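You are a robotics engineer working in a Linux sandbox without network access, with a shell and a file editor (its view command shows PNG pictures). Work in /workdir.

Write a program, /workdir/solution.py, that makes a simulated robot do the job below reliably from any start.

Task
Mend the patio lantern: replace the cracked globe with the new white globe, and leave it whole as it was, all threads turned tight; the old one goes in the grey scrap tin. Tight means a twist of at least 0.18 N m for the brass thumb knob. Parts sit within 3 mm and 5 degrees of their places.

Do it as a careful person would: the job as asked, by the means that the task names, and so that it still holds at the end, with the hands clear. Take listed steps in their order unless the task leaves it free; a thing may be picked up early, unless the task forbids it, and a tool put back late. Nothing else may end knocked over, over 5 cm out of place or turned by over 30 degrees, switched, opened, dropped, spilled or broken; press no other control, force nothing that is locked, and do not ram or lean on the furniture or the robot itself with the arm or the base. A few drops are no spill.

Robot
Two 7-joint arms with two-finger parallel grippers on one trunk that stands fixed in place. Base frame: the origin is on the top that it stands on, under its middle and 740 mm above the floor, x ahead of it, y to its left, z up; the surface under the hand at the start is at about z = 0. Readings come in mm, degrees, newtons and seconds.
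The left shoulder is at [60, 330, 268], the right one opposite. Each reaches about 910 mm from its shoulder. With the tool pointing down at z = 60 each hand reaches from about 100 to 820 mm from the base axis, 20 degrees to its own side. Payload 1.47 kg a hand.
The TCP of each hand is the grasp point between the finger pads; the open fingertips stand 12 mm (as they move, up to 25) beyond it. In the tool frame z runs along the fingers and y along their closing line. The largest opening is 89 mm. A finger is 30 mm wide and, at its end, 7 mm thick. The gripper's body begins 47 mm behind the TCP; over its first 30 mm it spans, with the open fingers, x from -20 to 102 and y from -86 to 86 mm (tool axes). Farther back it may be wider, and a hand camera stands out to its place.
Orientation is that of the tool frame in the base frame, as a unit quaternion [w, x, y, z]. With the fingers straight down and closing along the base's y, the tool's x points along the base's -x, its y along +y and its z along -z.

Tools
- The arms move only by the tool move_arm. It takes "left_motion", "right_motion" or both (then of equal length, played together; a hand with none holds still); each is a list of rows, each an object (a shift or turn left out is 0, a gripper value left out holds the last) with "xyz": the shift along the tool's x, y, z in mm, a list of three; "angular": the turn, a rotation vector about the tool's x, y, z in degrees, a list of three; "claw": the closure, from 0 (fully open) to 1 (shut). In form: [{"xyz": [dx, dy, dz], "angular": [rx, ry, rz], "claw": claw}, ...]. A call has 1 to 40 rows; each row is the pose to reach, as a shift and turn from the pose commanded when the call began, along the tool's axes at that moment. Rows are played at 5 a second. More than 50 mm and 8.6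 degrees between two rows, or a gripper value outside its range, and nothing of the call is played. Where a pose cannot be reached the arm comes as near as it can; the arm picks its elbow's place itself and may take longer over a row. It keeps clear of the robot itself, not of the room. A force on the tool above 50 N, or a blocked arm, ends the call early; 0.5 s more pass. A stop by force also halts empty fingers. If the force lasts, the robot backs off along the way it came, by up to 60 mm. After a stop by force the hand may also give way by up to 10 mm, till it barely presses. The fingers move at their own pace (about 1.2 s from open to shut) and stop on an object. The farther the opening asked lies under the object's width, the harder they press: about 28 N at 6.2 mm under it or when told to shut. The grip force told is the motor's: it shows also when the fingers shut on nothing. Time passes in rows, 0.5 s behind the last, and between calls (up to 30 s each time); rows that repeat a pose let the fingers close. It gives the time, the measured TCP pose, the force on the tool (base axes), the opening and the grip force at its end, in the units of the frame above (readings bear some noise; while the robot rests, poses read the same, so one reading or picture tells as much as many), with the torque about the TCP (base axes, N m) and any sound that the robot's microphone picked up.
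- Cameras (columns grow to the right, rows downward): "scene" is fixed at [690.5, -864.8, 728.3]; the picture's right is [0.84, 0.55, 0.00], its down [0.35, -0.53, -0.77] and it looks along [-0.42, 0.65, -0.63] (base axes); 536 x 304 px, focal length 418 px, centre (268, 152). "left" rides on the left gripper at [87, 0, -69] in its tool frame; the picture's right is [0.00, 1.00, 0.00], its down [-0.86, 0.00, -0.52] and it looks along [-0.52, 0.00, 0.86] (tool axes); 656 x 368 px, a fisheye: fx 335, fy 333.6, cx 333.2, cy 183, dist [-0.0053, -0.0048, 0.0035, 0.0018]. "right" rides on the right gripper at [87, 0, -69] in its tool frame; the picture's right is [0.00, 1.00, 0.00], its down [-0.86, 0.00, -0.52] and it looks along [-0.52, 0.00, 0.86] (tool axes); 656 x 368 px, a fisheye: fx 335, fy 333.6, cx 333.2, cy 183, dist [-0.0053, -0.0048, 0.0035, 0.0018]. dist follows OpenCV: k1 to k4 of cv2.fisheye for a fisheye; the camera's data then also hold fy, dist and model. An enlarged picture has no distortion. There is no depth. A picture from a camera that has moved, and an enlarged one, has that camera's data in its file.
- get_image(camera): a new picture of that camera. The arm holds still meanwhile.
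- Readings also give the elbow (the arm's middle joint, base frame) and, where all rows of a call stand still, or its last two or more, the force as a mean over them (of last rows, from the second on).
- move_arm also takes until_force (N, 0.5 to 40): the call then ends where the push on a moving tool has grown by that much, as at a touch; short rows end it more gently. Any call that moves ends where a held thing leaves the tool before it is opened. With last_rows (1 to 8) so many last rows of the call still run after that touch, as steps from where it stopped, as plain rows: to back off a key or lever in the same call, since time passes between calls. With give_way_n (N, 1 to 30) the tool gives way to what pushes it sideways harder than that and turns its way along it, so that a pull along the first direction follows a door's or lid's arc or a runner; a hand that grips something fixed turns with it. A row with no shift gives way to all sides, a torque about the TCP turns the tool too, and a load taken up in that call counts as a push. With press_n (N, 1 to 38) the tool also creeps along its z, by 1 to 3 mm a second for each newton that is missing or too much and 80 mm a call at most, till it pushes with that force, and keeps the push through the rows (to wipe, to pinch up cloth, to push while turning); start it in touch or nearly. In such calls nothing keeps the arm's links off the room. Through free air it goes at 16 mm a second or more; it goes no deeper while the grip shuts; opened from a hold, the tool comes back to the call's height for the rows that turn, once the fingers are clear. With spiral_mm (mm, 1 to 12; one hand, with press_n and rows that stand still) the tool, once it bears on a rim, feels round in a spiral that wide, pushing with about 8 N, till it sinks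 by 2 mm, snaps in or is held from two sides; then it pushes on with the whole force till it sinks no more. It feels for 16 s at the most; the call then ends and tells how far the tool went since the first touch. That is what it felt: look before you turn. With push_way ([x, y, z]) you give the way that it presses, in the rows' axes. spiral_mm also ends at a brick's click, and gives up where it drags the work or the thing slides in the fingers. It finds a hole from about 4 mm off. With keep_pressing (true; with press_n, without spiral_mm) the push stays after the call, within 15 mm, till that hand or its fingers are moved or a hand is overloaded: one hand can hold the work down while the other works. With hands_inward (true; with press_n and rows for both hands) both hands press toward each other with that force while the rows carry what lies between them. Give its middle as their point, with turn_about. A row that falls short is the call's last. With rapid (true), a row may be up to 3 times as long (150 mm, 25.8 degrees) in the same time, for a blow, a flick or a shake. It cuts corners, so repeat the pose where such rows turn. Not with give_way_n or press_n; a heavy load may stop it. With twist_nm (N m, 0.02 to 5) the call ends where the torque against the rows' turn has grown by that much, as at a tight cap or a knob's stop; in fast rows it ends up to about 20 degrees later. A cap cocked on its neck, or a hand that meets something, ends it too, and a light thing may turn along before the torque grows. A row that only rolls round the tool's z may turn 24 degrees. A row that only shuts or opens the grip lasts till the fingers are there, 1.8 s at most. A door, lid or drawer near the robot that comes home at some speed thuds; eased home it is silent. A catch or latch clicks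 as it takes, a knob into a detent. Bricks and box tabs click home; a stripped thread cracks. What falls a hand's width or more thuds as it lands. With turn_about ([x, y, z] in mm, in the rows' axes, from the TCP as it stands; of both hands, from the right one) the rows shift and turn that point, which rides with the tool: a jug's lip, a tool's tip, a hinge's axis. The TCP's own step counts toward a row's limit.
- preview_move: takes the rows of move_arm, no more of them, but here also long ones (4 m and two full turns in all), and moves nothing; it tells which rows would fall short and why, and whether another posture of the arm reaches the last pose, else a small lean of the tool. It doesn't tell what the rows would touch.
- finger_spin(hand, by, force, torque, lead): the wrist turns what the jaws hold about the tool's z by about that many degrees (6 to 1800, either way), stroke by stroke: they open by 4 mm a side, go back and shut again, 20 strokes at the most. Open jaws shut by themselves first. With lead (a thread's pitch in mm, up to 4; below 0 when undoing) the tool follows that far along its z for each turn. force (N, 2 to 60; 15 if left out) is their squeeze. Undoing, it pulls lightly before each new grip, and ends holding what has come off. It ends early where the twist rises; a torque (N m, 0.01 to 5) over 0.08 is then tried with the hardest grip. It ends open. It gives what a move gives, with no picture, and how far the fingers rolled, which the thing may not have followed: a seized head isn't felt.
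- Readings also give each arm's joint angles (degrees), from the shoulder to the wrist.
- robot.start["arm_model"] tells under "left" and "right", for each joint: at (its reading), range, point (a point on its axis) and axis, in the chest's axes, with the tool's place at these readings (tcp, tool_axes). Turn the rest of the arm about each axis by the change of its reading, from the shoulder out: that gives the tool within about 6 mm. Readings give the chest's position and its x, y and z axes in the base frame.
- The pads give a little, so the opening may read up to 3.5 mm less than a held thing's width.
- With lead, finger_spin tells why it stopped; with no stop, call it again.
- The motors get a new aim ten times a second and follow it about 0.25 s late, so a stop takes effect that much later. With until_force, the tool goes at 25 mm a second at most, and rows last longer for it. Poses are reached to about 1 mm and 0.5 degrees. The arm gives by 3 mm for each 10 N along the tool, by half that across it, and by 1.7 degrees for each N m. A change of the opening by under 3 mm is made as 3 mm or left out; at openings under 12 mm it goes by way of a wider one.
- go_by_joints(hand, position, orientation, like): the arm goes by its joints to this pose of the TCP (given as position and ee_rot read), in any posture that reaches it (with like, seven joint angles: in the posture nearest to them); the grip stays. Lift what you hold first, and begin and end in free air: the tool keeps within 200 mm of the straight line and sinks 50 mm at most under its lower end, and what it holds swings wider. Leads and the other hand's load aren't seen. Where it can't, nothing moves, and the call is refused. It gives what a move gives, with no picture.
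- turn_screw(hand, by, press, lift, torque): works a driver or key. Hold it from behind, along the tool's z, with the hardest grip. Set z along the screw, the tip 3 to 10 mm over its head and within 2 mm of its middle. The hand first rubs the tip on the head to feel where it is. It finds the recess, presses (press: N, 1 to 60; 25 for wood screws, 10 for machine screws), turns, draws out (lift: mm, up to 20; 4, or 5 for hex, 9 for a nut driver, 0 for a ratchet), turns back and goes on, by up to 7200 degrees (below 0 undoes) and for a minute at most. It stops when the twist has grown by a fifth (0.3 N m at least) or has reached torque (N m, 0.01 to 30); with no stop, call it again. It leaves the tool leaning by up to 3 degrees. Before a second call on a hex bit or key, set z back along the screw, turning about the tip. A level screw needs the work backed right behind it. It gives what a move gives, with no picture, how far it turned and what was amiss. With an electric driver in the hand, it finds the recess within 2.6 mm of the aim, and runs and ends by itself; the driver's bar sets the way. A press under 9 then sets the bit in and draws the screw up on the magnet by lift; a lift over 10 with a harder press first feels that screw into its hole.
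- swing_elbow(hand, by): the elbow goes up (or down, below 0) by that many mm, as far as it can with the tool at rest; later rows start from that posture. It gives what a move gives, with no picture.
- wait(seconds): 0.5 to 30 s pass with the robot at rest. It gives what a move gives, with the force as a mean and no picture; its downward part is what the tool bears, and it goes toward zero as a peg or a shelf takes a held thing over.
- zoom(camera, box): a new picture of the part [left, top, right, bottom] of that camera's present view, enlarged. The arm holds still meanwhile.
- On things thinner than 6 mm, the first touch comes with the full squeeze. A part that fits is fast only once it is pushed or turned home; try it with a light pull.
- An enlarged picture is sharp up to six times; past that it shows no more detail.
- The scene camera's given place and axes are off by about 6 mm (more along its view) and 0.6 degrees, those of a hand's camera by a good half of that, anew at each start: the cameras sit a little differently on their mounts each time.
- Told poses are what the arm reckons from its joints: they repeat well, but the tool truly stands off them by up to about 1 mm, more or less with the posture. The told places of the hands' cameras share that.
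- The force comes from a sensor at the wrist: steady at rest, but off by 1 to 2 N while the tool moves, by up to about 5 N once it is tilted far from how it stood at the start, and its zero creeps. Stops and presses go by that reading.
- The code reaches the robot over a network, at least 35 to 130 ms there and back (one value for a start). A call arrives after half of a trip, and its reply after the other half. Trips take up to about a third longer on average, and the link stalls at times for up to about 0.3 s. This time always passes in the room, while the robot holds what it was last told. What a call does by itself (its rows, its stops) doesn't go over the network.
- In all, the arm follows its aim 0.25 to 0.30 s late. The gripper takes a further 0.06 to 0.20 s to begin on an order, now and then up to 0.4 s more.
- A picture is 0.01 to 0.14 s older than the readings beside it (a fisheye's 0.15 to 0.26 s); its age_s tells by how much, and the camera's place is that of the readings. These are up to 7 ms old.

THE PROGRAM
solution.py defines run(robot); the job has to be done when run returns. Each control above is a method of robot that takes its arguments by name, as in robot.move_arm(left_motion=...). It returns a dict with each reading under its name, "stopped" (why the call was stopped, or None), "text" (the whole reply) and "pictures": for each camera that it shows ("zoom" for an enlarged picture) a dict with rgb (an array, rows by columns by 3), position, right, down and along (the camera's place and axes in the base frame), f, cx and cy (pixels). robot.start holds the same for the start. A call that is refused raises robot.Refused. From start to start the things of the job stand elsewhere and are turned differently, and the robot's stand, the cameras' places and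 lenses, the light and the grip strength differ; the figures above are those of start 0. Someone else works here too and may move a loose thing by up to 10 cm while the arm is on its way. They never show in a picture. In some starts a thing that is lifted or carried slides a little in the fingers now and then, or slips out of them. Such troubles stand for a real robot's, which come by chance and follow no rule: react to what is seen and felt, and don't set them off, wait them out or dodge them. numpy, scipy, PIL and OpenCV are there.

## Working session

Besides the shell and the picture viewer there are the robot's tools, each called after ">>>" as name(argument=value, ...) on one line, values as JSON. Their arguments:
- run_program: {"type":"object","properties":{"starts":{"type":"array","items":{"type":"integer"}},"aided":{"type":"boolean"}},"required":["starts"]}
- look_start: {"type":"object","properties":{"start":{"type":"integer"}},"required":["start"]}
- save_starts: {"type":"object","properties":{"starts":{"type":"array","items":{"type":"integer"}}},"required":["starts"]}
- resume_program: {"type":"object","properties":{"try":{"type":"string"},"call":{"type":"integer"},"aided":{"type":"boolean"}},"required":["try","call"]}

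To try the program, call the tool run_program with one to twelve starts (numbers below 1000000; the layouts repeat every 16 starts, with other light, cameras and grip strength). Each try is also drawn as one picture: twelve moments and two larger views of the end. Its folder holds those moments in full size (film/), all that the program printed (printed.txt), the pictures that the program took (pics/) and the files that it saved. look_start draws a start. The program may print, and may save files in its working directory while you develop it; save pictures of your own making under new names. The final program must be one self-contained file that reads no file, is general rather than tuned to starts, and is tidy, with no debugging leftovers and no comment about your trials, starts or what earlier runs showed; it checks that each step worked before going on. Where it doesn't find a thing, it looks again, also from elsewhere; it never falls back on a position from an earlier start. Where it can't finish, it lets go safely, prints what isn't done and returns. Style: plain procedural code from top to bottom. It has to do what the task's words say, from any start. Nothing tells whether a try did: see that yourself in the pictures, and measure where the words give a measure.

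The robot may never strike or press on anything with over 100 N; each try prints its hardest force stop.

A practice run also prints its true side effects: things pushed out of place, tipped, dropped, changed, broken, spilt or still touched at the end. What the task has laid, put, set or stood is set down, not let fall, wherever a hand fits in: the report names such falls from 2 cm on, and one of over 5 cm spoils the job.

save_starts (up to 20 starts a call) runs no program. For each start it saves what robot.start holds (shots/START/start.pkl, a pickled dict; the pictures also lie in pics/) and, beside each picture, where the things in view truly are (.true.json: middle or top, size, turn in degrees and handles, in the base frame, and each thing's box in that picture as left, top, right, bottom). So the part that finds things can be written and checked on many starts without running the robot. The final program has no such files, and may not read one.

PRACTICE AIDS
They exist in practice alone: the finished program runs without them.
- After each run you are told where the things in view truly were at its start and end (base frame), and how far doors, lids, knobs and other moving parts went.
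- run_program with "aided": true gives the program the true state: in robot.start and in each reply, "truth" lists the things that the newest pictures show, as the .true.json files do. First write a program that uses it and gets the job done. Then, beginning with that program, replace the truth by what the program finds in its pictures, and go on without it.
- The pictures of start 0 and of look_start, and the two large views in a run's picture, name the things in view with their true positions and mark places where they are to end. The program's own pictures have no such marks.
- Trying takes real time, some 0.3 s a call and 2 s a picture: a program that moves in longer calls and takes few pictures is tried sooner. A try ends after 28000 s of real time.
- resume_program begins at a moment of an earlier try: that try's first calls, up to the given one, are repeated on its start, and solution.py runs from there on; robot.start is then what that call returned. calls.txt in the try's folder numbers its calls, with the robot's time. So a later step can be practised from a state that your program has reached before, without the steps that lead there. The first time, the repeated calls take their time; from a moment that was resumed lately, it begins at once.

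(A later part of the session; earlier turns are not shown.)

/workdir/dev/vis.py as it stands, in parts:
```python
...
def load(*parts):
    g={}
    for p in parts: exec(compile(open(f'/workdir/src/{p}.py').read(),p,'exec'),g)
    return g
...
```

```bash
cd /workdir && cat dev/vis.py dev/t1.py dev/t2.py dev/lib0.py; cat solution.py; nproc; free -g
```

```text
import pickle,glob,sys,os
def load(*parts):
    g={}
    for p in parts: exec(compile(open(f'/workdir/src/{p}.py').read(),p,'exec'),g)
    return g
NAMES={'lantern base':'base','new white globe':'globe','cracked globe':'globe','wire guard':'guard','lantern hood':'hood','brass thumb knob':'knob'}
import sys; sys.path.insert(0,'dev')
from vis import *
G=load('a_head','b_shapes','c_geom','d_fit'); G.setdefault('SMOOTH',{'knob':[(7,18)]}); globals().update(G)
def mk(z):
    v=SimpleNamespace(at=np.array(z['position']),axes=np.array([z['right'],z['down'],z['along']]).T,dist=z.get('dist'),focal=np.array([z['f'],z.get('fy',z['f'])]),centre=np.array([z['cx'],z['cy']]),rgb=z['rgb'],hand='right' if 'tcp' in z else None)
    v.tone=cv2.GaussianBlur(np.log(z['rgb'].astype(np.float32)+20),(0,0),1.0)
    if v.hand: v.tcp=np.array(z['tcp']); v.rot=from_quat(z['q']); v.opening=z['opening']
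    return v
def bodies_of(z):
    return {n:(NAMES[n],np.array([*t['centre'][:2],{141:141.5}.get(t['foot_top_z'][0],t['foot_top_z'][0])],float),np.array([0,0,1.])) for n,t in z['truth'].items() if n in NAMES}
def draw(v,B,s=1):
    im=cv2.resize(v.rgb[:,:,::-1],None,fx=s,fy=s,interpolation=cv2.INTER_CUBIC)
    for b in B:
        p,t=outline(v,b,[o for o in B if o is not b])
        for u in project(v,b[1]+p@frame_of(b[2]).T):
            if abs(u).max()<3000: cv2.circle(im,tuple(int(x) for x in np.round(((u+.5)*s-.5)*8)),8,(255,0,255),-1,cv2.LINE_AA,3)
    return im
if __name__=='__main__':
    print([os.path.basename(f) for f in sorted(glob.glob('runs/012_start0/*.pkl'))])
    ims=[]
    for f in ['00_calib','01_calib','05_hover_globec','08_hover_guardw','10_hover_hoodl','12_hover_knobb']:
        z=pickle.load(open(f'runs/012_start0/{f}.pkl','rb')); ims.append(draw(mk(z),list(bodies_of(z).values())))
    cv2.imwrite('dev/m.png',np.vstack([np.hstack(ims[:3]),np.hstack(ims[3:])]))
exec(open('dev/t1.py').read().split("if __name__")[0])
np.set_printoptions(precision=2,suppress=True,linewidth=200)
LANT=['lantern base','wire guard','lantern hood','brass thumb knob']
def calib(d):
    Z=[pickle.load(open(f,'rb')) for f in sorted(glob.glob(d+'/0[012]_calib.pkl'))]
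    V=[mk(z) for z in Z]; B=bodies_of(Z[0])
    b,q,m=fit_bodies(V,[B['lantern hood']],[(5,.1,.05)],[B[n] for n in LANT if 'hood' not in n],(3,.3),reaches=(6,5,3,2))
    b,q,m2=fit_bodies(V,[B[n] for n in LANT],[(5,.1,.05)]*4,[B['cracked globe']],(3,.3),reaches=(2,1.5,1,.6,.5,.5))
    m=m+m2
    print(d,'mount',m[:3],np.degrees(m[3:]),q,[x[1] for x in b])
    return m,V,b
def crop(v,B,c,size,out=640):
    u=project(v,np.array(c,float)); h=size/2*pixel_scale(v,np.array(c,float)); s=out/(2*h)
    w=SimpleNamespace(**vars(v)); M=np.array([[s,0,-(u[0]-h)*s],[0,s,-(u[1]-h)*s]])
    w.rgb=cv2.warpAffine(v.rgb,M,(out,out),flags=cv2.INTER_CUBIC); w.rgb=(255*(w.rgb/255.)**.65).astype(np.uint8); w.focal=v.focal*s; w.centre=v.centre*s+M[:,2]
    return draw(w,B)
if __name__=='__main__':
    for s in (32,16,0): m,V,b=calib(f'runs/012_start{s}')
    ims=[]
    for f,names,c,size in [('runs/009_start0/h_base.pkl',['lantern base'],80,180),('runs/009_start0/g_base.pkl',['lantern base'],80,120),('runs/009_start0/i_guard.pkl',['wire guard'],50,90),('runs/009_start0/a_hood.pkl',['lantern hood'],10,100),('runs/012_start0/12_hover_knobb.pkl',['brass thumb knob'],10,45),('runs/009_start0/e_globe.pkl',['cracked globe'],55,90)]:
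        z=pickle.load(open(f,'rb')); v=mk(z)
        if 'truth' in z: B=[bodies_of(z)[n] for n in names]
        else:
            v.rot=v.axes@np.array([[0,1,0],[-.8555,0,-.5178],[-.5178,0,.8555]])
            B=[(NAMES[n],np.array({'lantern base':[412,-465,0],'wire guard':[382,-218,0],'lantern hood':[412,-465,121],'cracked globe':[412,-464,44]}[n],float),np.array([0,0,1.])) for n in names]
        remount(v,m); b,q,_=fit_bodies([v],B,[(5,.3,.05)]); print(names,b[0][1]-B[0][1],q)
        ims.append(crop(v,b,b[0][1]+[0,0,c],size))
    cv2.imwrite('dev/m.png',np.vstack([np.hstack(ims[:3]),np.hstack(ims[3:])]))
import numpy as np, cv2, json, pickle
from scipy.spatial.transform import Rotation as Rot

def rotm(q):
    return Rot.from_quat([q[1],q[2],q[3],q[0]]).as_matrix()
def quat(R):
    q=Rot.from_matrix(R).as_quat(); return [float(q[3]),float(q[0]),float(q[1]),float(q[2])]
def down(yaw, tilt=0.0):
    # tool z down; tool x along base heading yaw (deg); tilt about the tool y
    a=np.radians(yaw)
    x=np.array([np.cos(a),np.sin(a),0]); z=np.array([0,0,-1.]); y=np.cross(z,x)
    return np.column_stack([x,y,z])@Rot.from_rotvec([0,np.radians(tilt),0]).as_matrix()
class S: verbose=False
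def init(robot):
    S.robot=robot; S.last=robot.start
    S.P={h:np.array(robot.start[h+'_position'],float) for h in ('left','right')}
    S.R={h:rotm(robot.start[h+'_ee_rot']) for h in ('left','right')}
def rows_to(h,p,R,step=40,astep=8):
    p0,R0=S.P[h],S.R[h]
    d=R0.T@(np.array(p,float)-p0); rv=np.degrees(Rot.from_matrix(R0.T@R).as_rotvec())
    n=int(max(1,np.ceil(np.linalg.norm(d)/step),np.ceil(np.linalg.norm(rv)/astep)))
    return [{'xyz':(d*k/n).tolist(),'angular':(rv*k/n).tolist()} for k in range(1,n+1)]
def go(h,p,R=None,claw=None,step=40,astep=8,hold=0,**kw):
    R=S.R[h] if R is None else R
    rows=rows_to(h,p,R,step,astep)
    rows+= [dict(rows[-1]) for _ in range(hold)]
    if claw is not None:
        for r in rows: r['claw']=claw
    r=S.robot.move_arm(**{h+'_motion':rows},**kw)
    S.last=r
    if r['stopped']:
        S.P[h]=np.array(r[h+'_position'],float); S.R[h]=rotm(r[h+'_ee_rot'])
    else:
        S.P[h]=np.array(p,float); S.R[h]=R
    if S.verbose or 'reach' in r['text']: print('go',h,np.round(p,1),'->',r[h+'_position'],'F',r[h+'_wrist_force'],'T',r[h+'_wrist_torque'],'op',r[h+'_opening'],r[h+'_grasp_force'],'stop',r['stopped'])
    return r
def truth(r=None):
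    r=r or S.last
    t=r['truth']
    t=t['things'] if isinstance(t,dict) else t
    return {x['name']:x for x in t}
def save(name,pic):
    cv2.imwrite(name+'.png',pic['rgb'][:,:,::-1])
    pickle.dump(pic,open(name+'.pkl','wb'))
def show(names=('lantern base','brass thumb knob','lantern hood','wire guard','cracked globe')):
    T=truth()
    print('   ',' | '.join('%s %s y%d t%d'%(n.replace('lantern ',''),[int(v) for v in T[n]['centre']],T[n]['yaw'],T[n]['tilt']) for n in names if n in T))
def rep(h,r,tag=''):
    R=rotm(r[h+'_ee_rot'])
    print(tag,'t',r['t'],r[h+'_position'],'yaw %.1f'%np.degrees(np.arctan2(R[1,0],R[0,0])),'F',r[h+'_wrist_force'],'T',r[h+'_wrist_torque'],'op',r[h+'_opening'],r[h+'_grasp_force'],'stop',bool(r['stopped']))
    extra=[l for l in r['text'].split('\n') if not l.startswith(('stopped','left_','right_','chest','t:')) and 'joints allow' not in l]
    if extra: print('      ',extra)
    return r
def claw_for(w): return float(np.clip(np.interp(w,[0,12.9,26.9,44.6,58,70.8,88.8],[1,.85,.7,.5,.35,.2,0]),0,1))
def tipz(w): return float(np.interp(w,[0,13,27,45,58,70.8,88.8],[24.1,24.9,24.8,23.3,21.4,18.2,11.9]))
def grip(h,claw):
    r=S.robot.move_arm(**{h+'_motion':[{'claw':claw}]}); S.last=r; return r
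def roll(h,deg,dz=0,**kw):
    n=int(np.ceil(abs(deg)/23.5))
    rows=[{'xyz':[0,0,dz*k/n],'angular':[0,0,deg*k/n]} for k in range(1,n+1)]
    r=S.robot.move_arm(**{h+'_motion':rows},**kw); S.last=r
    S.P[h]=S.P[h]+S.R[h][:,2]*dz; S.R[h]=S.R[h]@Rot.from_rotvec([0,0,np.radians(deg)]).as_matrix()
    return r
def zoom_at(h,p,size=80):
    R,P=rotm(S.last[h+'_ee_rot']),np.array(S.last[h+'_position'])
    cam=P+R@[87,0,-69]; A=np.array([[0,1,0],[-.856,0,-.517],[-.517,0,.856]])@R.T
    v=A@(np.array(p,float)-cam); th=np.arctan2(np.hypot(v[0],v[1]),v[2]); d=v[:2]/max(1e-9,np.hypot(v[0],v[1]))
    u=np.array([333.2,183])+335*th*d; half=335*np.arctan(size/2/np.linalg.norm(v))
    half=min(half,183); u=np.clip(u,[half,half],[656-half,368-half]); b=[u[0]-half,u[1]-half,u[0]+half,u[1]+half]
    return S.robot.zoom(camera=h,box=[float(x) for x in b])['pictures']['zoom']
def take(h,name,z,w):
    c=truth()[name]['centre']
    go(h,[c[0],c[1],230],claw=claw_for(w+18))
    go(h,[c[0],c[1],z],hold=2,step=15)
    rep(h,grip(h,1),'grip '+name)
    rep(h,go(h,[c[0],c[1],z+15],hold=3,step=3),'lifted')
def put(h,q,z,w,top):
    p=S.P[h]
    go(h,[p[0],p[1],top],step=15); go(h,[q[0],q[1],top],step=20); go(h,[q[0],q[1],z+6],step=20)
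    rep(h,go(h,[q[0],q[1],z-8],step=1,until_force=4),'set')
    grip(h,claw_for(w+18)); p=S.P[h]
    go(h,[p[0],p[1],230]); show()
import numpy as np, cv2, json, pickle
from scipy.spatial.transform import Rotation as Rot

def rotm(q):
    return Rot.from_quat([q[1],q[2],q[3],q[0]]).as_matrix()
def quat(R):
    q=Rot.from_matrix(R).as_quat(); return [float(q[3]),float(q[0]),float(q[1]),float(q[2])]
def down(yaw, tilt=0.0):
    # tool z down; tool x along base heading yaw (deg); tilt about the tool y
    a=np.radians(yaw)
    x=np.array([np.cos(a),np.sin(a),0]); z=np.array([0,0,-1.]); y=np.cross(z,x)
    return np.column_stack([x,y,z])@Rot.from_rotvec([0,np.radians(tilt),0]).as_matrix()
class S: verbose=False
def init(robot):
    S.robot=robot; S.last=robot.start
    S.P={h:np.array(robot.start[h+'_position'],float) for h in ('left','right')}
    S.R={h:rotm(robot.start[h+'_ee_rot']) for h in ('left','right')}
def rows_to(h,p,R,step=40,astep=8):
    p0,R0=S.P[h],S.R[h]
    d=R0.T@(np.array(p,float)-p0); rv=np.degrees(Rot.from_matrix(R0.T@R).as_rotvec())
    n=int(max(1,np.ceil(np.linalg.norm(d)/step),np.ceil(np.linalg.norm(rv)/astep)))
    return [{'xyz':(d*k/n).tolist(),'angular':(rv*k/n).tolist()} for k in range(1,n+1)]
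def go(h,p,R=None,claw=None,step=40,astep=8,hold=0,**kw):
    R=S.R[h] if R is None else R
    rows=rows_to(h,p,R,step,astep)
    rows+= [dict(rows[-1]) for _ in range(hold)]
    if claw is not None:
        for r in rows: r['claw']=claw
    r=S.robot.move_arm(**{h+'_motion':rows},**kw)
    S.last=r
    if r['stopped']:
        S.P[h]=np.array(r[h+'_position'],float); S.R[h]=rotm(r[h+'_ee_rot'])
    else:
        S.P[h]=np.array(p,float); S.R[h]=R
    if S.verbose or 'reach' in r['text']: print('go',h,np.round(p,1),'->',r[h+'_position'],'F',r[h+'_wrist_force'],'T',r[h+'_wrist_torque'],'op',r[h+'_opening'],r[h+'_grasp_force'],'stop',r['stopped'])
    return r
def truth(r=None):
    r=r or S.last
    t=r['truth']
    t=t['things'] if isinstance(t,dict) else t
    return {x['name']:x for x in t}
def save(name,pic):
    cv2.imwrite(name+'.png',pic['rgb'][:,:,::-1])
    pickle.dump(pic,open(name+'.pkl','wb'))
def show(names=('lantern base','brass thumb knob','lantern hood','wire guard','cracked globe')):
    T=truth()
    print('   ',' | '.join('%s %s y%d t%d'%(n.replace('lantern ',''),[int(v) for v in T[n]['centre']],T[n]['yaw'],T[n]['tilt']) for n in names if n in T))
def rep(h,r,tag=''):
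    R=rotm(r[h+'_ee_rot'])
    print(tag,'t',r['t'],r[h+'_position'],'yaw %.1f'%np.degrees(np.arctan2(R[1,0],R[0,0])),'F',r[h+'_wrist_force'],'T',r[h+'_wrist_torque'],'op',r[h+'_opening'],r[h+'_grasp_force'],'stop',bool(r['stopped']))
    extra=[l for l in r['text'].split('\n') if not l.startswith(('stopped','left_','right_','chest','t:')) and 'joints allow' not in l]
    if extra: print('      ',extra)
    return r
def claw_for(w): return float(np.clip(np.interp(w,[0,12.9,26.9,44.6,58,70.8,88.8],[1,.85,.7,.5,.35,.2,0]),0,1))
def tipz(w): return float(np.interp(w,[0,13,27,45,58,70.8,88.8],[24.1,24.9,24.8,23.3,21.4,18.2,11.9]))
def grip(h,claw):
    r=S.robot.move_arm(**{h+'_motion':[{'claw':claw}]}); S.last=r; return r
def roll(h,deg,dz=0,**kw):
    n=int(np.ceil(abs(deg)/23.5))
    rows=[{'xyz':[0,0,dz*k/n],'angular':[0,0,deg*k/n]} for k in range(1,n+1)]
    r=S.robot.move_arm(**{h+'_motion':rows},**kw); S.last=r
    S.P[h]=S.P[h]+S.R[h][:,2]*dz; S.R[h]=S.R[h]@Rot.from_rotvec([0,0,np.radians(deg)]).as_matrix()
    return r
def zoom_at(h,p,size=80):
    R,P=rotm(S.last[h+'_ee_rot']),np.array(S.last[h+'_position'])
    cam=P+R@[87,0,-69]; A=np.array([[0,1,0],[-.856,0,-.517],[-.517,0,.856]])@R.T
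    v=A@(np.array(p,float)-cam); th=np.arctan2(np.hypot(v[0],v[1]),v[2]); d=v[:2]/max(1e-9,np.hypot(v[0],v[1]))
    u=np.array([333.2,183])+335*th*d; half=335*np.arctan(size/2/np.linalg.norm(v))
    half=min(half,183); u=np.clip(u,[half,half],[656-half,368-half]); b=[u[0]-half,u[1]-half,u[0]+half,u[1]+half]
    return S.robot.zoom(camera=h,box=[float(x) for x in b])['pictures']['zoom']
def take(h,name,z,w):
    c=truth()[name]['centre']
    go(h,[c[0],c[1],230],claw=claw_for(w+18))
    go(h,[c[0],c[1],z],hold=2,step=15)
    rep(h,grip(h,1),'grip '+name)
    rep(h,go(h,[c[0],c[1],z+15],hold=3,step=3),'lifted')
def put(h,q,z,w,top):
    p=S.P[h]
    go(h,[p[0],p[1],top],step=15); go(h,[q[0],q[1],top],step=20); go(h,[q[0],q[1],z+6],step=20)
    rep(h,go(h,[q[0],q[1],z-8],step=1,until_force=4),'set')
    grip(h,claw_for(w+18)); p=S.P[h]
    go(h,[p[0],p[1],230]); show()
import sys
K={}
class Wrap:
    def __init__(s,robot): s.r=robot; s.start=robot.start
    def __getattr__(s,n):
        f=getattr(s.r,n)
        def g(**k):
            r=f(**k)
            new=truth(r) if r.get('truth') else {}
            K.update(new)
            if 'right_position' in r:
                S.log.append(dict(call=n,args=k,r={a:b for a,b in r.items() if a!='pictures'}))
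                ex=[l[:150] for l in r['text'].split('\n') if not l.startswith(('left_','right_','chest','t:','head')) and 'joints allow' not in l and 'as was asked' not in l]
                if ex: print('   !!',r['t'],ex)
            return r
        return g
def shot(h,name,p,size):
    z=zoom_at(h,p,size); z=dict(z); z['truth']=dict(K); z['tcp']=S.last[h+'_position']; z['q']=S.last[h+'_ee_rot']; z['opening']=S.last[h+'_opening']
    pickle.dump(z,open('%02d_%s.pkl'%(S.n,name),'wb')); S.n+=1
def out(q): return down(np.degrees(np.arctan2(q[1]+330,q[0]-60)))
def rel(h,name):
    t=K[name]; return 'rel %s tilt %s op %s'%(np.round(np.array(t['centre'])-S.last[h+'_position'],1).tolist(),t['tilt'],S.last[h+'_opening'])
H={'brass thumb knob':(19,27,28.5),'lantern hood':(21,32,35),'wire guard':(75,58,82),'cracked globe':(70,44,76),'new white globe':(70,44,76)}
def pick(h,name):
    hh,w,g=H[name]
    p=S.P[h]; go(h,[p[0],p[1],max(p[2],200)])
    for k in range(3):
        c=K[name]['centre']; foot=K[name]['foot_top_z'][0]
        go(h,[c[0],c[1],200],out(c),claw=claw_for(w+24),hold=1)
        go(h,[c[0],c[1],foot+g+45],hold=2)
        shot(h,'hover_'+name.split()[-1]+name[0],c,150)
        if np.linalg.norm(np.array(K[name]['centre'])-c)<2: break
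        print('MOVED',name,c,K[name]['centre']); go(h,[c[0],c[1],200])
    go(h,[c[0],c[1],foot+g],step=10,hold=1,until_force=6)
    if np.linalg.norm(np.array(K[name]['centre'])-c)>3: print('MOVED LATE',name,c,K[name]['centre']); return pick(h,name)
    grip(h,1); print(S.last['t'],'picked',name,rel(h,name))
def carry(h,name,q,ztop):
    p=S.P[h]
    go(h,[p[0],p[1],p[2]+8],step=4); go(h,[p[0],p[1],ztop],step=12,hold=1); print(S.last['t'],'  lifted',rel(h,name))
    go(h,[q[0],q[1],ztop],out(q),step=20,hold=1); print(S.last['t'],'  carried',rel(h,name))
    if S.last[h+'_opening']<10: print('LOST',name,K[name]); raise StopIteration
def place(h,name,q,foot,clear,release=True):
    hh,w,g=H[name]
    carry(h,name,q,max(clear+g,S.P[h][2]+10))
    if q[2]=='post':
        b=np.array(K['lantern base']['centre'][:2]); 
        entry={'brass thumb knob':148,'lantern hood':148,'wire guard':148,'new white globe':148}[name]
        go(h,[b[0],b[1],entry+g+6],hold=2,step=15)
        shot(h,'over_'+name.split()[-1]+name[0],S.P[h]+[0,0,-40],150)
        d=b-np.array(K[name]['centre'][:2]); q=S.P[h][:2]+d
        go(h,[q[0],q[1],S.P[h][2]],hold=1); print('  align',d)
    else: go(h,[q[0],q[1],foot+g+8],step=20)
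    r=go(h,[q[0],q[1],foot+g-4],step=5 if foot>10 else 2,until_force=4); print(r['t'],'  set',name,'err',round(r[h+'_position'][2]-foot-g,1),r[h+'_wrist_force'],rel(h,name))
    if r[h+'_position'][2]-foot-g>2.5:
        r=S.robot.move_arm(right_motion=[{}]*3,press_n=8,spiral_mm=3); S.last=r; S.P[h]=np.array(r[h+'_position']); rep(h,r,'spiral')
        r=go(h,[S.P[h][0],S.P[h][1],foot+g-4],step=3,until_force=4); print('  set2 err',round(r[h+'_position'][2]-foot-g,1))
    if release:
        grip(h,claw_for(w+16)); p=S.P[h]; go(h,[p[0],p[1],max(p[2]+50,200)],hold=1); print('  left',K[name]['centre'],K[name]['tilt'])
def job(robot):
    h='right'; c=np.array(K['lantern base']['centre'])
    go(h,[c[0],c[1],300],down(-100),claw=claw_for(60),hold=1)
    for y,z in ((-100,215),(-20,250),(60,215)):
        go(h,[c[0],c[1],z],down(y),hold=2); shot(h,'calib',[c[0],c[1],100],200)
    c=np.array(K['lantern base']['centre'])
    roll(h,135-S.last[h+'_joint angles'][6]); go(h,[c[0],c[1],170],claw=claw_for(45),step=10,hold=1); grip(h,1)
    robot.move_arm(right_motion=[{}]*4,press_n=20)
    r=robot.move_arm(right_motion=[{'angular':[0,0,-6*k]} for k in range(1,7)],press_n=20); rep(h,r,'loose')
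    r=robot.move_arm(right_motion=[{}]*4,press_n=1); S.last=r; S.P[h]=np.array([c[0],c[1],170.]); S.R[h]=rotm(r[h+'_ee_rot']); S.R[h]=down(np.degrees(np.arctan2(S.R[h][1,0],S.R[h][0,0])))
    tot=36
    for k in range(9):
        a=S.last[h+'_joint angles'][6]+135; roll(h,-a,dz=-1.25*a/360); tot+=a
        if tot>1500:
            p=S.P[h].copy(); r=go(h,p+[0,0,2.5],hold=2,step=1); print('pull',round(tot),r[h+'_wrist_force'],K['brass thumb knob']['centre'])
            if r[h+'_wrist_force'][2]>-2.5: break
            go(h,p,step=1)
        grip(h,claw_for(37)); roll(h,135-S.last[h+'_joint angles'][6]); grip(h,1)
    print(K['lantern base'])
    go(h,S.P[h]+[0,0,15],step=4); roll(h,-S.last[h+'_joint angles'][6])
    place(h,'brass thumb knob',[530,-400,0],0,170)
    pick(h,'lantern hood'); place(h,'lantern hood',[290,-350,0],0,165)
    pick(h,'wire guard'); place(h,'wire guard',[380,-220,0],0,165)
    pick(h,'cracked globe'); t=K['lantern scrap']['top']; place(h,'cracked globe',[t[0],t[1],0],4,165)
    for n,f in (('new white globe',44),('wire guard',44),('lantern hood',121)):
        pick(h,n); place(h,n,[c[0],c[1],'post'],f,165)
    n='brass thumb knob'
    pick(h,n); place(h,n,[c[0],c[1],'post'],146,165,release=False)
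    for k in range(9):
        a=135-S.last[h+'_joint angles'][6]; m=int(np.ceil(a/20))
        r=robot.move_arm(right_motion=[{'angular':[0,0,a*i/m]} for i in range(1,m+1)],press_n=6,twist_nm=0.08); S.last=r; rep(h,r,'screw'); print('    ',K[n]['centre'],K[n]['yaw'],K[n]['tilt'],K['lantern base']['yaw'])
        if r['stopped']: break
        grip(h,claw_for(37)); roll(h,-135-S.last[h+'_joint angles'][6]); grip(h,1)
    for k in range(8):
        r=robot.move_arm(right_motion=[{}]*(3 if k==0 else 0)+[{'angular':[0,0,3]}],press_n=20); rep(h,r,'tight'); print('    ',K[n]['yaw'],K['lantern base']['yaw'])
        if r[h+'_wrist_torque'][2]>0.3: break
    grip(h,claw_for(45)); go(h,S.P[h]+[0,0,100],hold=2); shot(h,'end',[c[0],c[1],100],200)
def run(robot):
    sys.stdout=open('log.txt','w')
    S.log=[]; S.n=0
    robot=Wrap(robot); init(robot); K.update(truth(robot.start))
    try: job(robot)
    except StopIteration: robot.wait(seconds=3); print(K)
    finally: pickle.dump(S.log,open('calls.pkl','wb')); sys.stdout.flush()
2
               total        used        free      shared  buff/cache   available
Mem:               3           0           3           0           0           3
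Swap:              0           0           0
```

View /workdir/dev/all_scene.png

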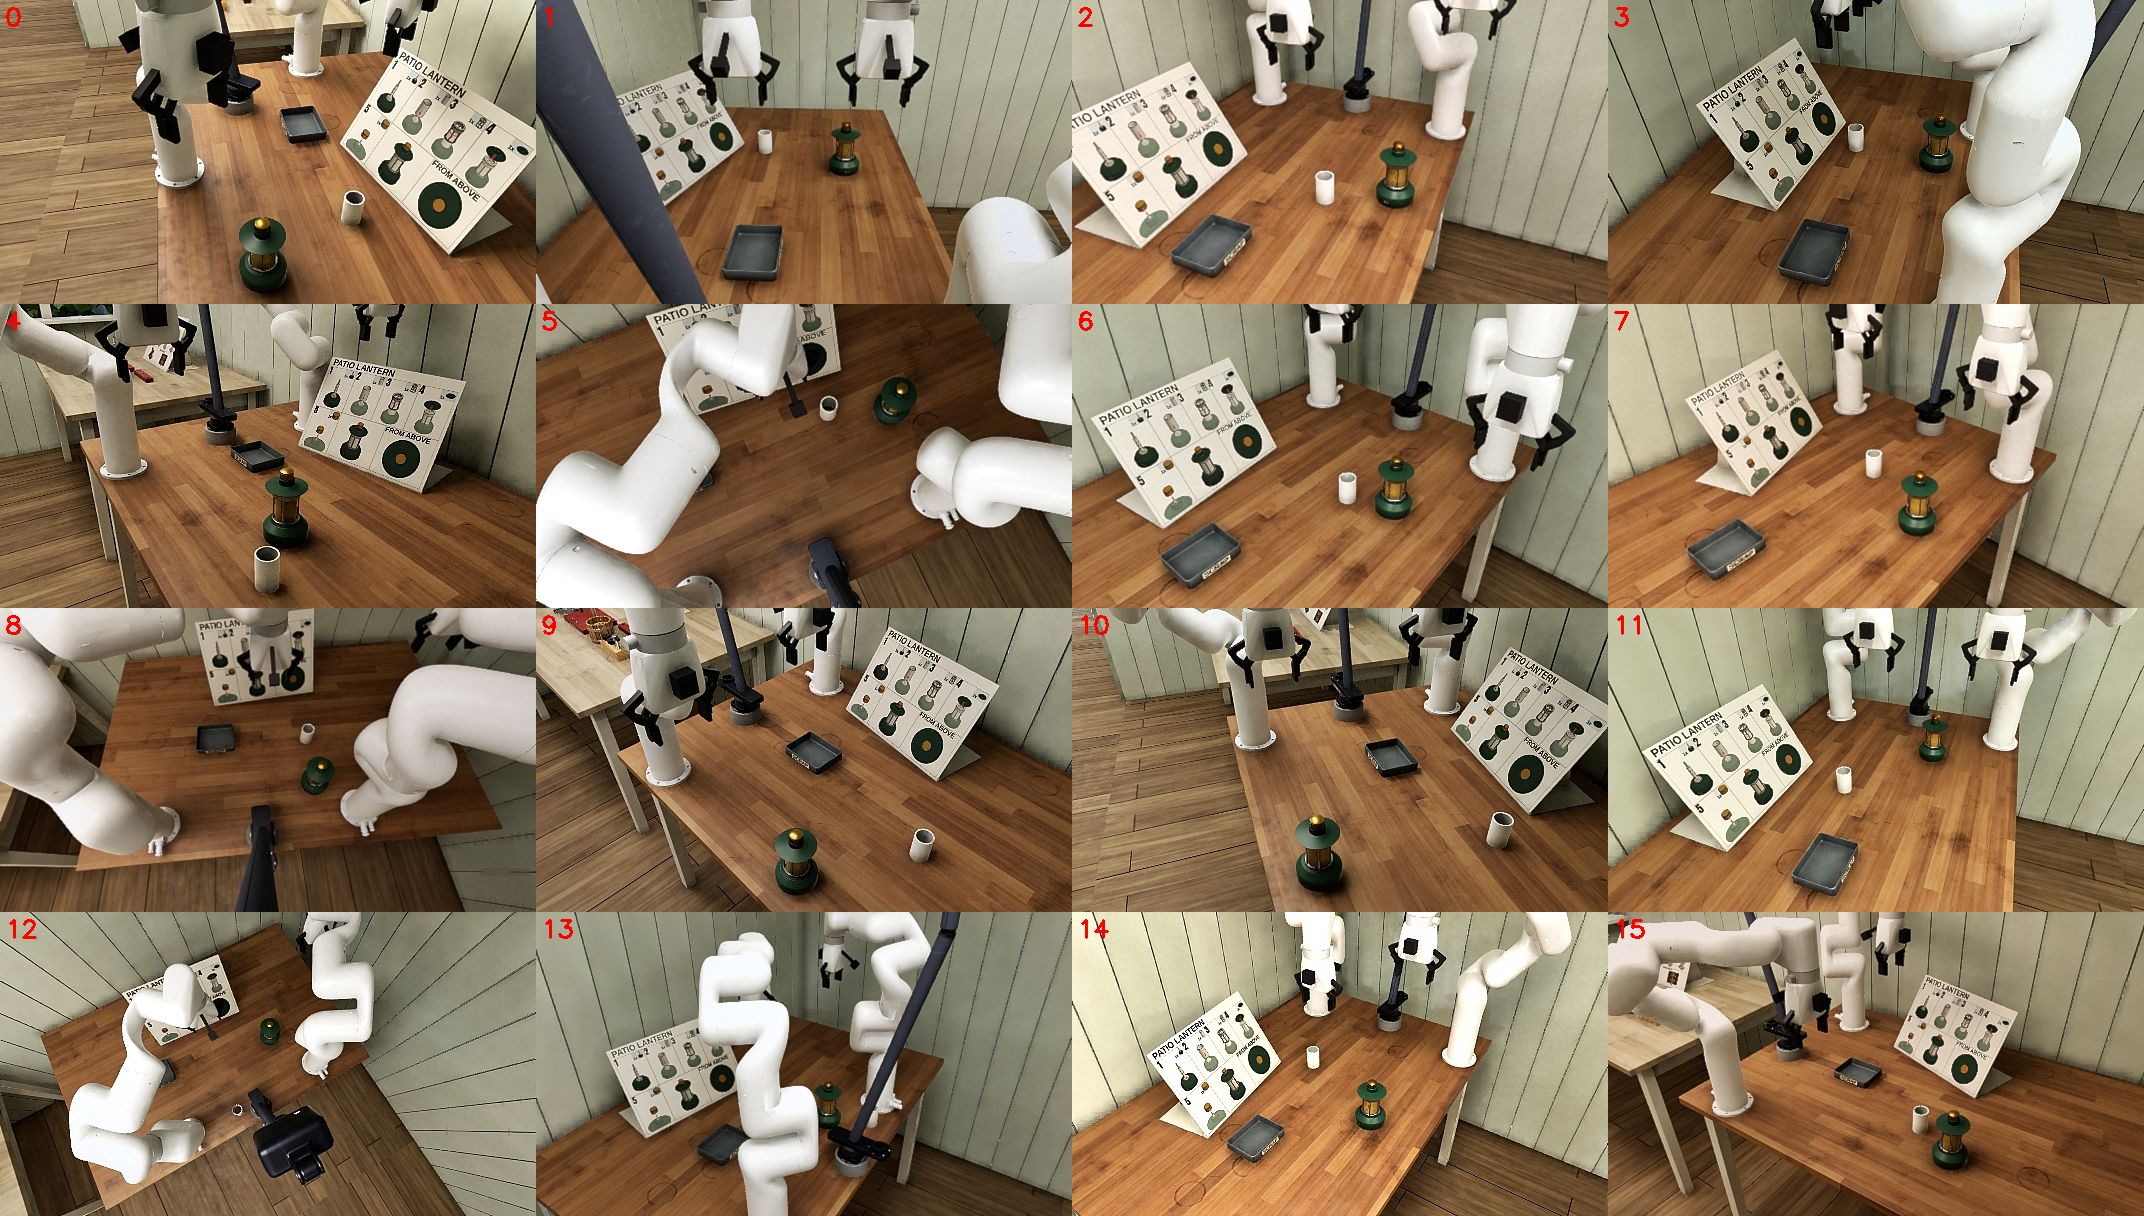

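```bash
cd /workdir && for s in 0 16 32; do echo == $s; cut -c1-220 runs/012_start$s/log.txt | head -70; done | head -120; ls runs/012_start0 runs/012_start0/film | head -60
```

```text
== 0
loose t 20.0 [413.1, -465.9, 170.2] yaw -118.3 F [-5.8, -2.9, 19.8] T [-0.01, 0.13, -0.04] op 26.9 28.0 stop False
pull 1580 [-1.5, 0.3, -5.7] [411.0, -464.0, 157.0]
pull 1842 [-0.5, -0.3, -0.7] [411.0, -461.0, 160.0]
{'name': 'lantern base', 'centre': [410.0, -464.0, 74.0], 'size': [96.0, 96.0, 148.0], 'yaw': -78.0, 'tilt': 0, 'foot_top_z': [0.0, 148.0]}
86.8   lifted rel [1.6, -0.3, -17.7] tilt 1 op 26.9
88.9   carried rel [2.0, 0.2, -21.8] tilt 1 op 26.5
92.9   set brass thumb knob err 2.6 [0.0, -0.1, 0.3] rel [2.7, 0.5, -21.1] tilt 0 op 26.5
   !! 110.0 ['the right tool went since the first touch: [2.4, -2.9, -0.8]']
spiral t 110.0 [533.5, -402.6, 30.1] yaw -9.4 F [0.8, 1.5, 6.1] T [0.14, -0.09, -0.01] op 26.5 27.6 stop False
       ['the right tool went since the first touch: [2.4, -2.9, -0.8]']
  set2 err 1.6
  left [536.0, -402.0, 10.0] 0
121.8 picked lantern hood rel [0.3, -0.4, -24.8] tilt 0 op 32.0
124.2   lifted rel [0.8, 0.5, -24.8] tilt 0 op 32.0
126.8   carried rel [0.7, 0.0, -24.3] tilt 0 op 32.0
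130.8   set lantern hood err -0.1 [-0.2, -0.2, -0.4] rel [1.2, -0.6, -23.9] tilt 0 op 32.0
  left [291.0, -350.0, 11.0] 0
142.2 picked wire guard rel [0.2, 0.2, -44.0] tilt 0 op 58.0
146.0   lifted rel [0.4, -0.2, -44.6] tilt 0 op 58.0
149.4   carried rel [-0.1, 0.5, -44.2] tilt 0 op 58.0
153.7   set wire guard err -0.2 [-0.4, -0.1, 0.3] rel [0.2, 0.9, -43.8] tilt 0 op 58.0
  left [381.0, -220.0, 38.0] 0
165.1 picked cracked globe rel [-0.7, 0.8, -40.3] tilt 0 op 44.4
168.9   lifted rel [-0.1, 0.8, -40.4] tilt 0 op 44.4
174.9   carried rel [-0.4, -0.4, -40.4] tilt 1 op 43.9
179.0   set cracked globe err -0.2 [0.0, -0.2, 0.4] rel [-0.7, 0.1, -40.8] tilt 1 op 43.9
  left [225.0, 15.0, 39.0] 0
191.7 picked new white globe rel [-0.7, 0.2, -41.6] tilt 0 op 44.4
196.3   lifted rel [-0.5, 0.4, -41.5] tilt 0 op 44.4
199.7   carried rel [0.0, 0.0, -41.5] tilt 0 op 44.4
  align [-1.  0.]
207.4   set new white globe err 0.6 [-0.4, 0.3, 0.6] rel [-0.8, 0.4, -41.6] tilt 0 op 44.4
  left [410.0, -464.0, 79.0] 0
218.9 picked wire guard rel [1.1, 0.8, -42.9] tilt 0 op 58.0
223.5   lifted rel [0.8, 0.3, -43.1] tilt 0 op 58.0
226.9   carried rel [0.8, -0.5, -43.1] tilt 0 op 58.0
  align [ 0. -1.]
234.7   set wire guard err -1.2 [-0.4, 0.2, 0.6] rel [1.1, -0.1, -42.8] tilt 0 op 58.0
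  left [411.0, -465.0, 82.0] 0
245.3 picked lantern hood rel [0.7, 0.5, -24.3] tilt 0 op 32.0
249.8   lifted rel [0.4, 0.2, -24.4] tilt 0 op 32.0
252.4   carried rel [0.7, 0.0, -24.5] tilt 0 op 32.0
  align [0. 0.]
257.1   set lantern hood err -0.5 [-0.6, -0.1, 0.5] rel [0.7, 0.1, -24.5] tilt 0 op 32.0
  left [411.0, -464.0, 131.0] 0
267.9 picked brass thumb knob rel [0.8, 0.2, -18.6] tilt 0 op 26.5
   !! 271.9 ['heard: thud', 'stopped in row 13 (right hand): the held thing left the tool; the commanded pose is now the measured one']
271.9   lifted rel [5.3, 0.0, -167.6] tilt 0 op 0.0
274.0   carried rel [129.7, 61.7, -182.7] tilt 0 op 0.0
LOST brass thumb knob {'name': 'brass thumb knob', 'centre': [540.0, -401.0, 10.0], 'size': [27.0, 27.0, 19.0], 'yaw': 109.0, 'tilt': 0, 'foot_top_z': [0.0, 19.0]}
{'lantern base': {'name': 'lantern base', 'centre': [410.0, -464.0, 74.0], 'size': [96.0, 96.0, 148.0], 'yaw': -78.0, 'tilt': 0, 'foot_top_z': [0.0, 148.0]}, 'new white globe': {'name': 'new white globe', 'centre': [410.
== 16
loose t 20.0 [411.6, -464.0, 169.6] yaw -117.7 F [-7.4, -0.4, 18.1] T [-0.01, 0.13, -0.03] op 26.4 28.1 stop False
pull 1576 [0.6, -0.7, -5.4] [410.0, -463.0, 157.0]
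pull 1838 [-0.1, 0.0, -0.5] [410.0, -463.0, 159.0]
{'name': 'lantern base', 'centre': [410.0, -463.0, 74.0], 'size': [96.0, 96.0, 148.0], 'yaw': -178.0, 'tilt': 0, 'foot_top_z': [0.0, 148.0]}
84.6   lifted rel [-0.6, 0.2, -18.3] tilt 0 op 26.8
86.8   carried rel [-0.5, 0.5, -18.5] tilt 0 op 26.8
91.1   set brass thumb knob err -0.8 [-0.4, -0.2, 0.3] rel [-0.8, -0.2, -17.7] tilt 0 op 26.8
  left [529.0, -400.0, 10.0] 0
101.9 picked lantern hood rel [0.5, -0.6, -25.8] tilt 0 op 32.0
104.3   lifted rel [0.0, 0.1, -25.6] tilt 0 op 32.0
106.9   carried rel [0.8, 0.1, -26.1] tilt 0 op 31.6
110.8   set lantern hood err 0.9 [-0.3, 0.1, 0.8] rel [0.1, -0.1, -24.9] tilt 0 op 31.6
  left [290.0, -350.0, 11.0] 0
122.3 picked wire guard rel [0.2, -0.5, -43.6] tilt 0 op 57.6
126.1   lifted rel [0.0, -0.5, -43.7] tilt 0 op 57.6
129.5   carried rel [0.2, -0.1, -43.7] tilt 0 op 57.6
133.7   set wire guard err -0.5 [-0.2, 0.0, 0.7] rel [0.3, 0.6, -43.5] tilt 0 op 57.6
  left [379.0, -219.0, 38.0] 0
145.3 picked cracked globe rel [0.7, -0.5, -40.6] tilt 0 op 44.0
149.1   lifted rel [0.6, -0.5, -40.3] tilt 0 op 44.0
   !! 153.6 ['stops so far: 1, the hardest at 61 N', 'stopped in row 20 (left hand): the force on the tool passed its limit at 61 N (the readings are from after the stop) (hand on the other arm); the comm']
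153.6   carried rel [-2.6, 4.4, -40.0] tilt 8 op 44.0
   !! 155.4 ['right hand out of reach, approached as far as the arm can: row 6 (row 6: the arm would meet the other arm; short by 6.0 mm and 0.0 degrees)', 'stops so far: 1, the hardest at 61 N']
go right [226.  14.  88.] -> [265.6, -81.4, 168.2] F [7.1, -38.6, 9.0] T [3.66, -0.23, -4.13] op 44.0 26.9 stop None
   !! 157.3 ['stops so far: 1, the hardest at 61 N']
157.3   set cracked globe err 78.2 [-0.3, -5.0, -2.0] rel [-1.2, 9.7, -39.2] tilt 14 op 44.0
   !! 166.7 ['the right tool went since the first touch: [5.0, 3.4, -71.7]', 'stops so far: 1, the hardest at 61 N']
spiral t 166.7 [271.4, -76.2, 79.5] yaw 23.3 F [-0.1, 0.0, 0.0] T [-0.01, -0.01, 0.0] op 44.0 27.5 stop False
       ['the right tool went since the first touch: [5.0, 3.4, -71.7]', 'stops so far: 1, the hardest at 61 N']
   !! 167.7 ['stops so far: 1, the hardest at 61 N']
  set2 err -2.6
   !! 168.9 ['stops so far: 1, the hardest at 61 N']
   !! 170.5 ['stops so far: 1, the hardest at 61 N']
  left [273.0, -73.0, 35.0] 0
   !! 171.3 ['stops so far: 1, the hardest at 61 N']
   !! 172.4 ['stops so far: 2, the hardest at 62 N', 'stopped in row 3 (left hand): the force on the tool passed its limit at 62 N (the readings are from after the stop) (hand on the other arm); the comma']
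   !! 173.7 ['stops so far: 3, the hardest at 75 N', 'stopped in row 4 (left hand): the force on the tool passed its limit at 75 N (the readings are from after the stop) (hand on the other arm); the comma']
   !! 174.9 ['stops so far: 3, the hardest at 75 N']
   !! 176.7 ['stops so far: 3, the hardest at 75 N']
176.7 picked new white globe rel [157.9, -130.2, -150.1] tilt 0 op 0.0
   !! 177.9 ['stops so far: 3, the hardest at 75 N']
   !! 179.7 ['stops so far: 3, the hardest at 75 N']
179.7   lifted rel [163.4, -121.2, -185.8] tilt 0 op 0.0
   !! 181.0 ['stops so far: 4, the hardest at 75 N', 'stopped in row 4 (left hand): the force on the tool passed its limit at 63 N (the readings are from after the stop) (hand on the other arm); the comma']
181.0   carried rel [158.3, -100.7, -196.6] tilt 0 op 0.0
LOST new white globe {'name': 'new white globe', 'centre': [497.0, -229.0, 35.0], 'size': [44.0, 44.0, 70.0], 'yaw': -18.0, 'tilt': 0, 'foot_top_z': [0.0, 70.0]}
   !! 184.5 ['stops so far: 4, the hardest at 75 N']
{'lantern base': {'name': 'lantern base', 'centre': [410.0, -463.0, 74.0], 'size': [96.0, 96.0, 148.0], 'yaw': -178.0, 'tilt': 0, 'foot_top_z': [0.0, 148.0]}, 'new white globe': {'name': 'new white globe', 'centre': [497
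== 32
loose t 20.3 [411.7, -463.0, 169.9] yaw -119.4 F [-7.9, 2.1, 20.9] T [0.07, 0.3, -0.04] op 26.9 27.8 stop False
pull 1576 [0.3, 1.6, -4.6] [412.0, -465.0, 157.0]
pull 1838 [0.5, 0.3, -0.6] [412.0, -463.0, 160.0]
{'name': 'lantern base', 'centre': [410.0, -462.0, 74.0], 'size': [96.0, 96.0, 148.0], 'yaw': -99.0, 'tilt': 0, 'foot_top_z': [0.0, 148.0]}
86.9   lifted rel [-0.6, -0.2, -18.1] tilt 0 op 26.9
89.3   carried rel [0.0, 0.6, -17.9] tilt 0 op 26.9
93.6   set brass thumb knob err -0.7 [0.2, 0.3, 0.5] rel [0.0, -0.3, -17.8] tilt 0 op 26.9
  left [530.0, -400.0, 10.0] 0
104.6 picked lantern hood rel [0.5, 0.0, -24.9] tilt 0 op 31.2
107.0   lifted rel [1.1, 0.0, -24.8] tilt 0 op 31.2
109.6   carried rel [0.6, -0.3, -24.8] tilt 0 op 31.2
113.6   set lantern hood err 0.4 [0.5, 0.2, 0.3] rel [0.4, -0.2, -24.4] tilt 0 op 31.2
  left [290.0, -351.0, 11.0] 0
125.3 picked wire guard rel [0.3, 0.2, -44.0] tilt 0 op 56.9
129.2   lifted rel [0.2, 0.1, -44.4] tilt 0 op 56.9
132.6   carried rel [0.2, 0.4, -43.8] tilt 1 op 56.9
136.8   set wire guard err -0.2 [0.2, -0.3, 0.8] rel [-0.2, 0.6, -43.8] tilt 0 op 56.9
  left [380.0, -220.0, 38.0] 0
runs/012_start0:
00_calib.pkl
01_calib.pkl
02_calib.pkl
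03_hover_hoodl.pkl
04_hover_guardw.pkl
05_hover_globec.pkl
06_hover_globen.pkl
07_over_globen.pkl
08_hover_guardw.pkl
09_over_guardw.pkl
10_hover_hoodl.pkl
11_over_hoodl.pkl
12_hover_knobb.pkl
calls.pkl
calls.txt
film
film.png
log.txt
pics
printed.txt
solution.py

runs/012_start0/film:
00_0s.png
01_20s.png
02_39s.png
03_53s.png
04_71s.png
05_89s.png
06_123s.png
07_146s.png
08_175s.png
09_196s.png
10_235s.png
11_278s.png
```

```bash
cd /workdir && tail -n +20 runs/012_start32/log.txt | cut -c1-220; cat runs/012_start32/printed.txt | tail -20; python3 - <<'E'
import pickle
s=pickle.load(open('shots/1/start.pkl','rb'))
print([k for k in s])
print(s['text'][:1500])
print(s['arm_model']['right'])
print({k:(v if k!='rgb' else v.shape) for k,v in s['pictures']['left'].items()})
E
cat shots/1/pics/000_scene.true.json | head -60
```

```text
152.5   lifted rel [0.1, -0.7, -41.4] tilt 0 op 43.3
   !! 156.3 ['right hand out of reach, approached as far as the arm can: row 16 (row 16: the arm would meet the other arm; short by 13.0 mm and 2.0 degrees)']
go right [226.  14. 241.] -> [301.9, -181.3, 241.3] F [0.1, 0.1, -0.1] T [0.0, 0.0, -0.01] op 43.3 26.9 stop None
156.3   carried rel [0.1, 0.3, -41.3] tilt 0 op 43.3
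160.3   set cracked globe err -3.6 [0.2, 0.2, 0.0] rel [0.4, 0.7, -41.4] tilt 0 op 43.3
  left [302.0, -181.0, 35.0] 0
172.5 picked new white globe rel [111.9, 306.4, -61.6] tilt 0 op 0.0
176.7   lifted rel [111.1, 305.9, -206.2] tilt 0 op 0.0
178.3   carried rel [85.3, 232.3, -204.9] tilt 0 op 0.0
LOST new white globe {'name': 'new white globe', 'centre': [497.0, -229.0, 35.0], 'size': [44.0, 44.0, 70.0], 'yaw': -18.0, 'tilt': 0, 'foot_top_z': [0.0, 70.0]}
{'lantern base': {'name': 'lantern base', 'centre': [410.0, -462.0, 74.0], 'size': [96.0, 96.0, 148.0], 'yaw': -99.0, 'tilt': 0, 'foot_top_z': [0.0, 148.0]}, 'new white globe': {'name': 'new white globe', 'centre': [497.
['stopped', 'text', 't', 'left_position', 'left_ee_rot', 'left_wrist_force', 'left_wrist_torque', 'left_opening', 'left_grasp_force', 'left_joint angles', 'left_elbow', 'right_position', 'right_ee_rot', 'right_wrist_force', 'right_wrist_torque', 'right_opening', 'right_grasp_force', 'right_joint angles', 'right_elbow', 'chest position', 'chest axes', 'pictures', 'arm_model']
t: 0.0
left_position: [388.8, 50.4, 328.7]
left_ee_rot: [0.0, -0.002, 1.0, 0.0]
left_wrist_force: [0.1, 0.0, 0.1]
left_wrist_torque: [0.01, 0.01, 0.0]
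left_opening: 88.7
left_grasp_force: 0.0
left_joint angles: [35.6, -9.3, 4.4, 110.4, 0.8, 78.9, -140.1]
left_elbow: [61.1, 324.0, 566.0]
right_position: [403.6, -227.0, 325.6]
right_ee_rot: [0.0, 0.002, 1.0, 0.0]
right_wrist_force: [-0.1, 0.0, 0.0]
right_wrist_torque: [0.0, 0.0, 0.0]
right_opening: 88.7
right_grasp_force: 0.0
right_joint angles: [77.0, -36.7, -44.1, 122.4, -24.6, 86.1, -138.8]
right_elbow: [63.1, -479.0, 524.9]
chest position: [0.0, 0.1, 268.2]
chest axes: [[1.0, 0.0004, 0.0], [-0.0004, 1.0, 0.0], [0.0, 0.0, 1.0]]
{'at': [76.97, -36.71, -44.07, 122.44, -24.64, 86.1, -138.82], 'range': [[-175.0, 175.0], [-116.0, 118.0], [-175.0, 175.0], [-3.0, 181.0], [-175.0, 175.0], [-95.0, 178.0], [-175.0, 175.0]], 'point': [[60.0, -330.0, 0.0], [60.0, -330.0, 0.0], [20.5, -500.6, 234.9], [62.9, -479.4, 257.5], [345.8, -276.9, 304.6], [345.8, -276.9, 304.6], [403.3, -227.1, 207.7]], 'axis': [[0.0, 0.0, 1.0], [-0.9742, 0.2255, 0.0], [-0.1348, -0.5824, 0.8016], [-0.5742, 0.7053, 0.4158], [0.7539, 0.6536, -0.0675], [-0.6551, 0.7556, -0.0002], [0.0006, 0.0002, -1.0]], 'slides': [False, False, False, False, False, False, False], 'tcp': [403.4, -227.0, 57.9], 'tool_axes': [[-1.0, 0.0045, -0.0006], [0.0045, 1.0, 0.0002], [0.0006, 0.0002, -1.0]]}
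{'position': array([302.3,  49.8, 398.9]), 'right': array([-4.7e-03,  1.0e+00, -7.0e-04]), 'down': array([0.857 , 0.0044, 0.5153]), 'along': array([ 0.5153,  0.0018, -0.857 ]), 'f': 335.0, 'cx': 333.2, 'cy': 183.0, 'fy': 333.6, 'dist': array([-0.0053, -0.0048,  0.0035,  0.0018]), 'model': 'fisheye', 'age_s': 0.215, 'rgb': (368, 656, 3)}
{"time_s": 0.0, "things": [{"name": "lantern base", "centre": [686.0, -191.0, 74.0], "size": [96.0, 96.0, 148.0], "yaw": -82.0, "tilt": 0, "foot_top_z": [0.0, 148.0], "box": [292, 154, 324, 176]}, {"name": "new white globe", "centre": [798.0, 72.0, 35.0], "size": [44.0, 44.0, 70.0], "yaw": 34.0, "tilt": 0, "foot_top_z": [0.0, 70.0], "box": [222, 130, 236, 154]}, {"name": "wire guard", "centre": [686.0, -191.0, 82.0], "size": [58.0, 58.0, 75.0], "yaw": -82.0, "tilt": 0, "foot_top_z": [44.0, 119.0], "box": [299, 139, 319, 161]}, {"name": "lantern hood", "centre": [686.0, -191.0, 131.0], "size": [88.0, 88.0, 21.0], "yaw": -82.0, "tilt": 0, "foot_top_z": [121.0, 142.0], "box": [295, 127, 325, 140]}, {"name": "brass thumb knob", "centre": [686.0, -191.0, 151.0], "size": [27.0, 27.0, 19.0], "yaw": -82.0, "tilt": 0, "foot_top_z": [141.0, 160.0], "box": [306, 121, 315, 130]}, {"name": "cracked globe", "centre": [686.0, -191.0, 79.0], "size": [44.0, 44.0, 70.0], "yaw": -82.0, "tilt": 0, "foot_top_z": [44.0, 114.0], "box": [301, 142, 317, 159]}, {"name": "lantern scrap", "top": [300.0, 20.0, 4.0], "size": [134.0, 104.0], "yaw": 0.0}, {"name": "grey scrap tin", "centre": [300.0, 20.0, 15.0], "size": [140.0, 110.0, 30.0], "yaw": 0.0, "tilt": 0, "foot_top_z": [0.0, 30.0], "box": [186, 224, 248, 282]}]}
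```

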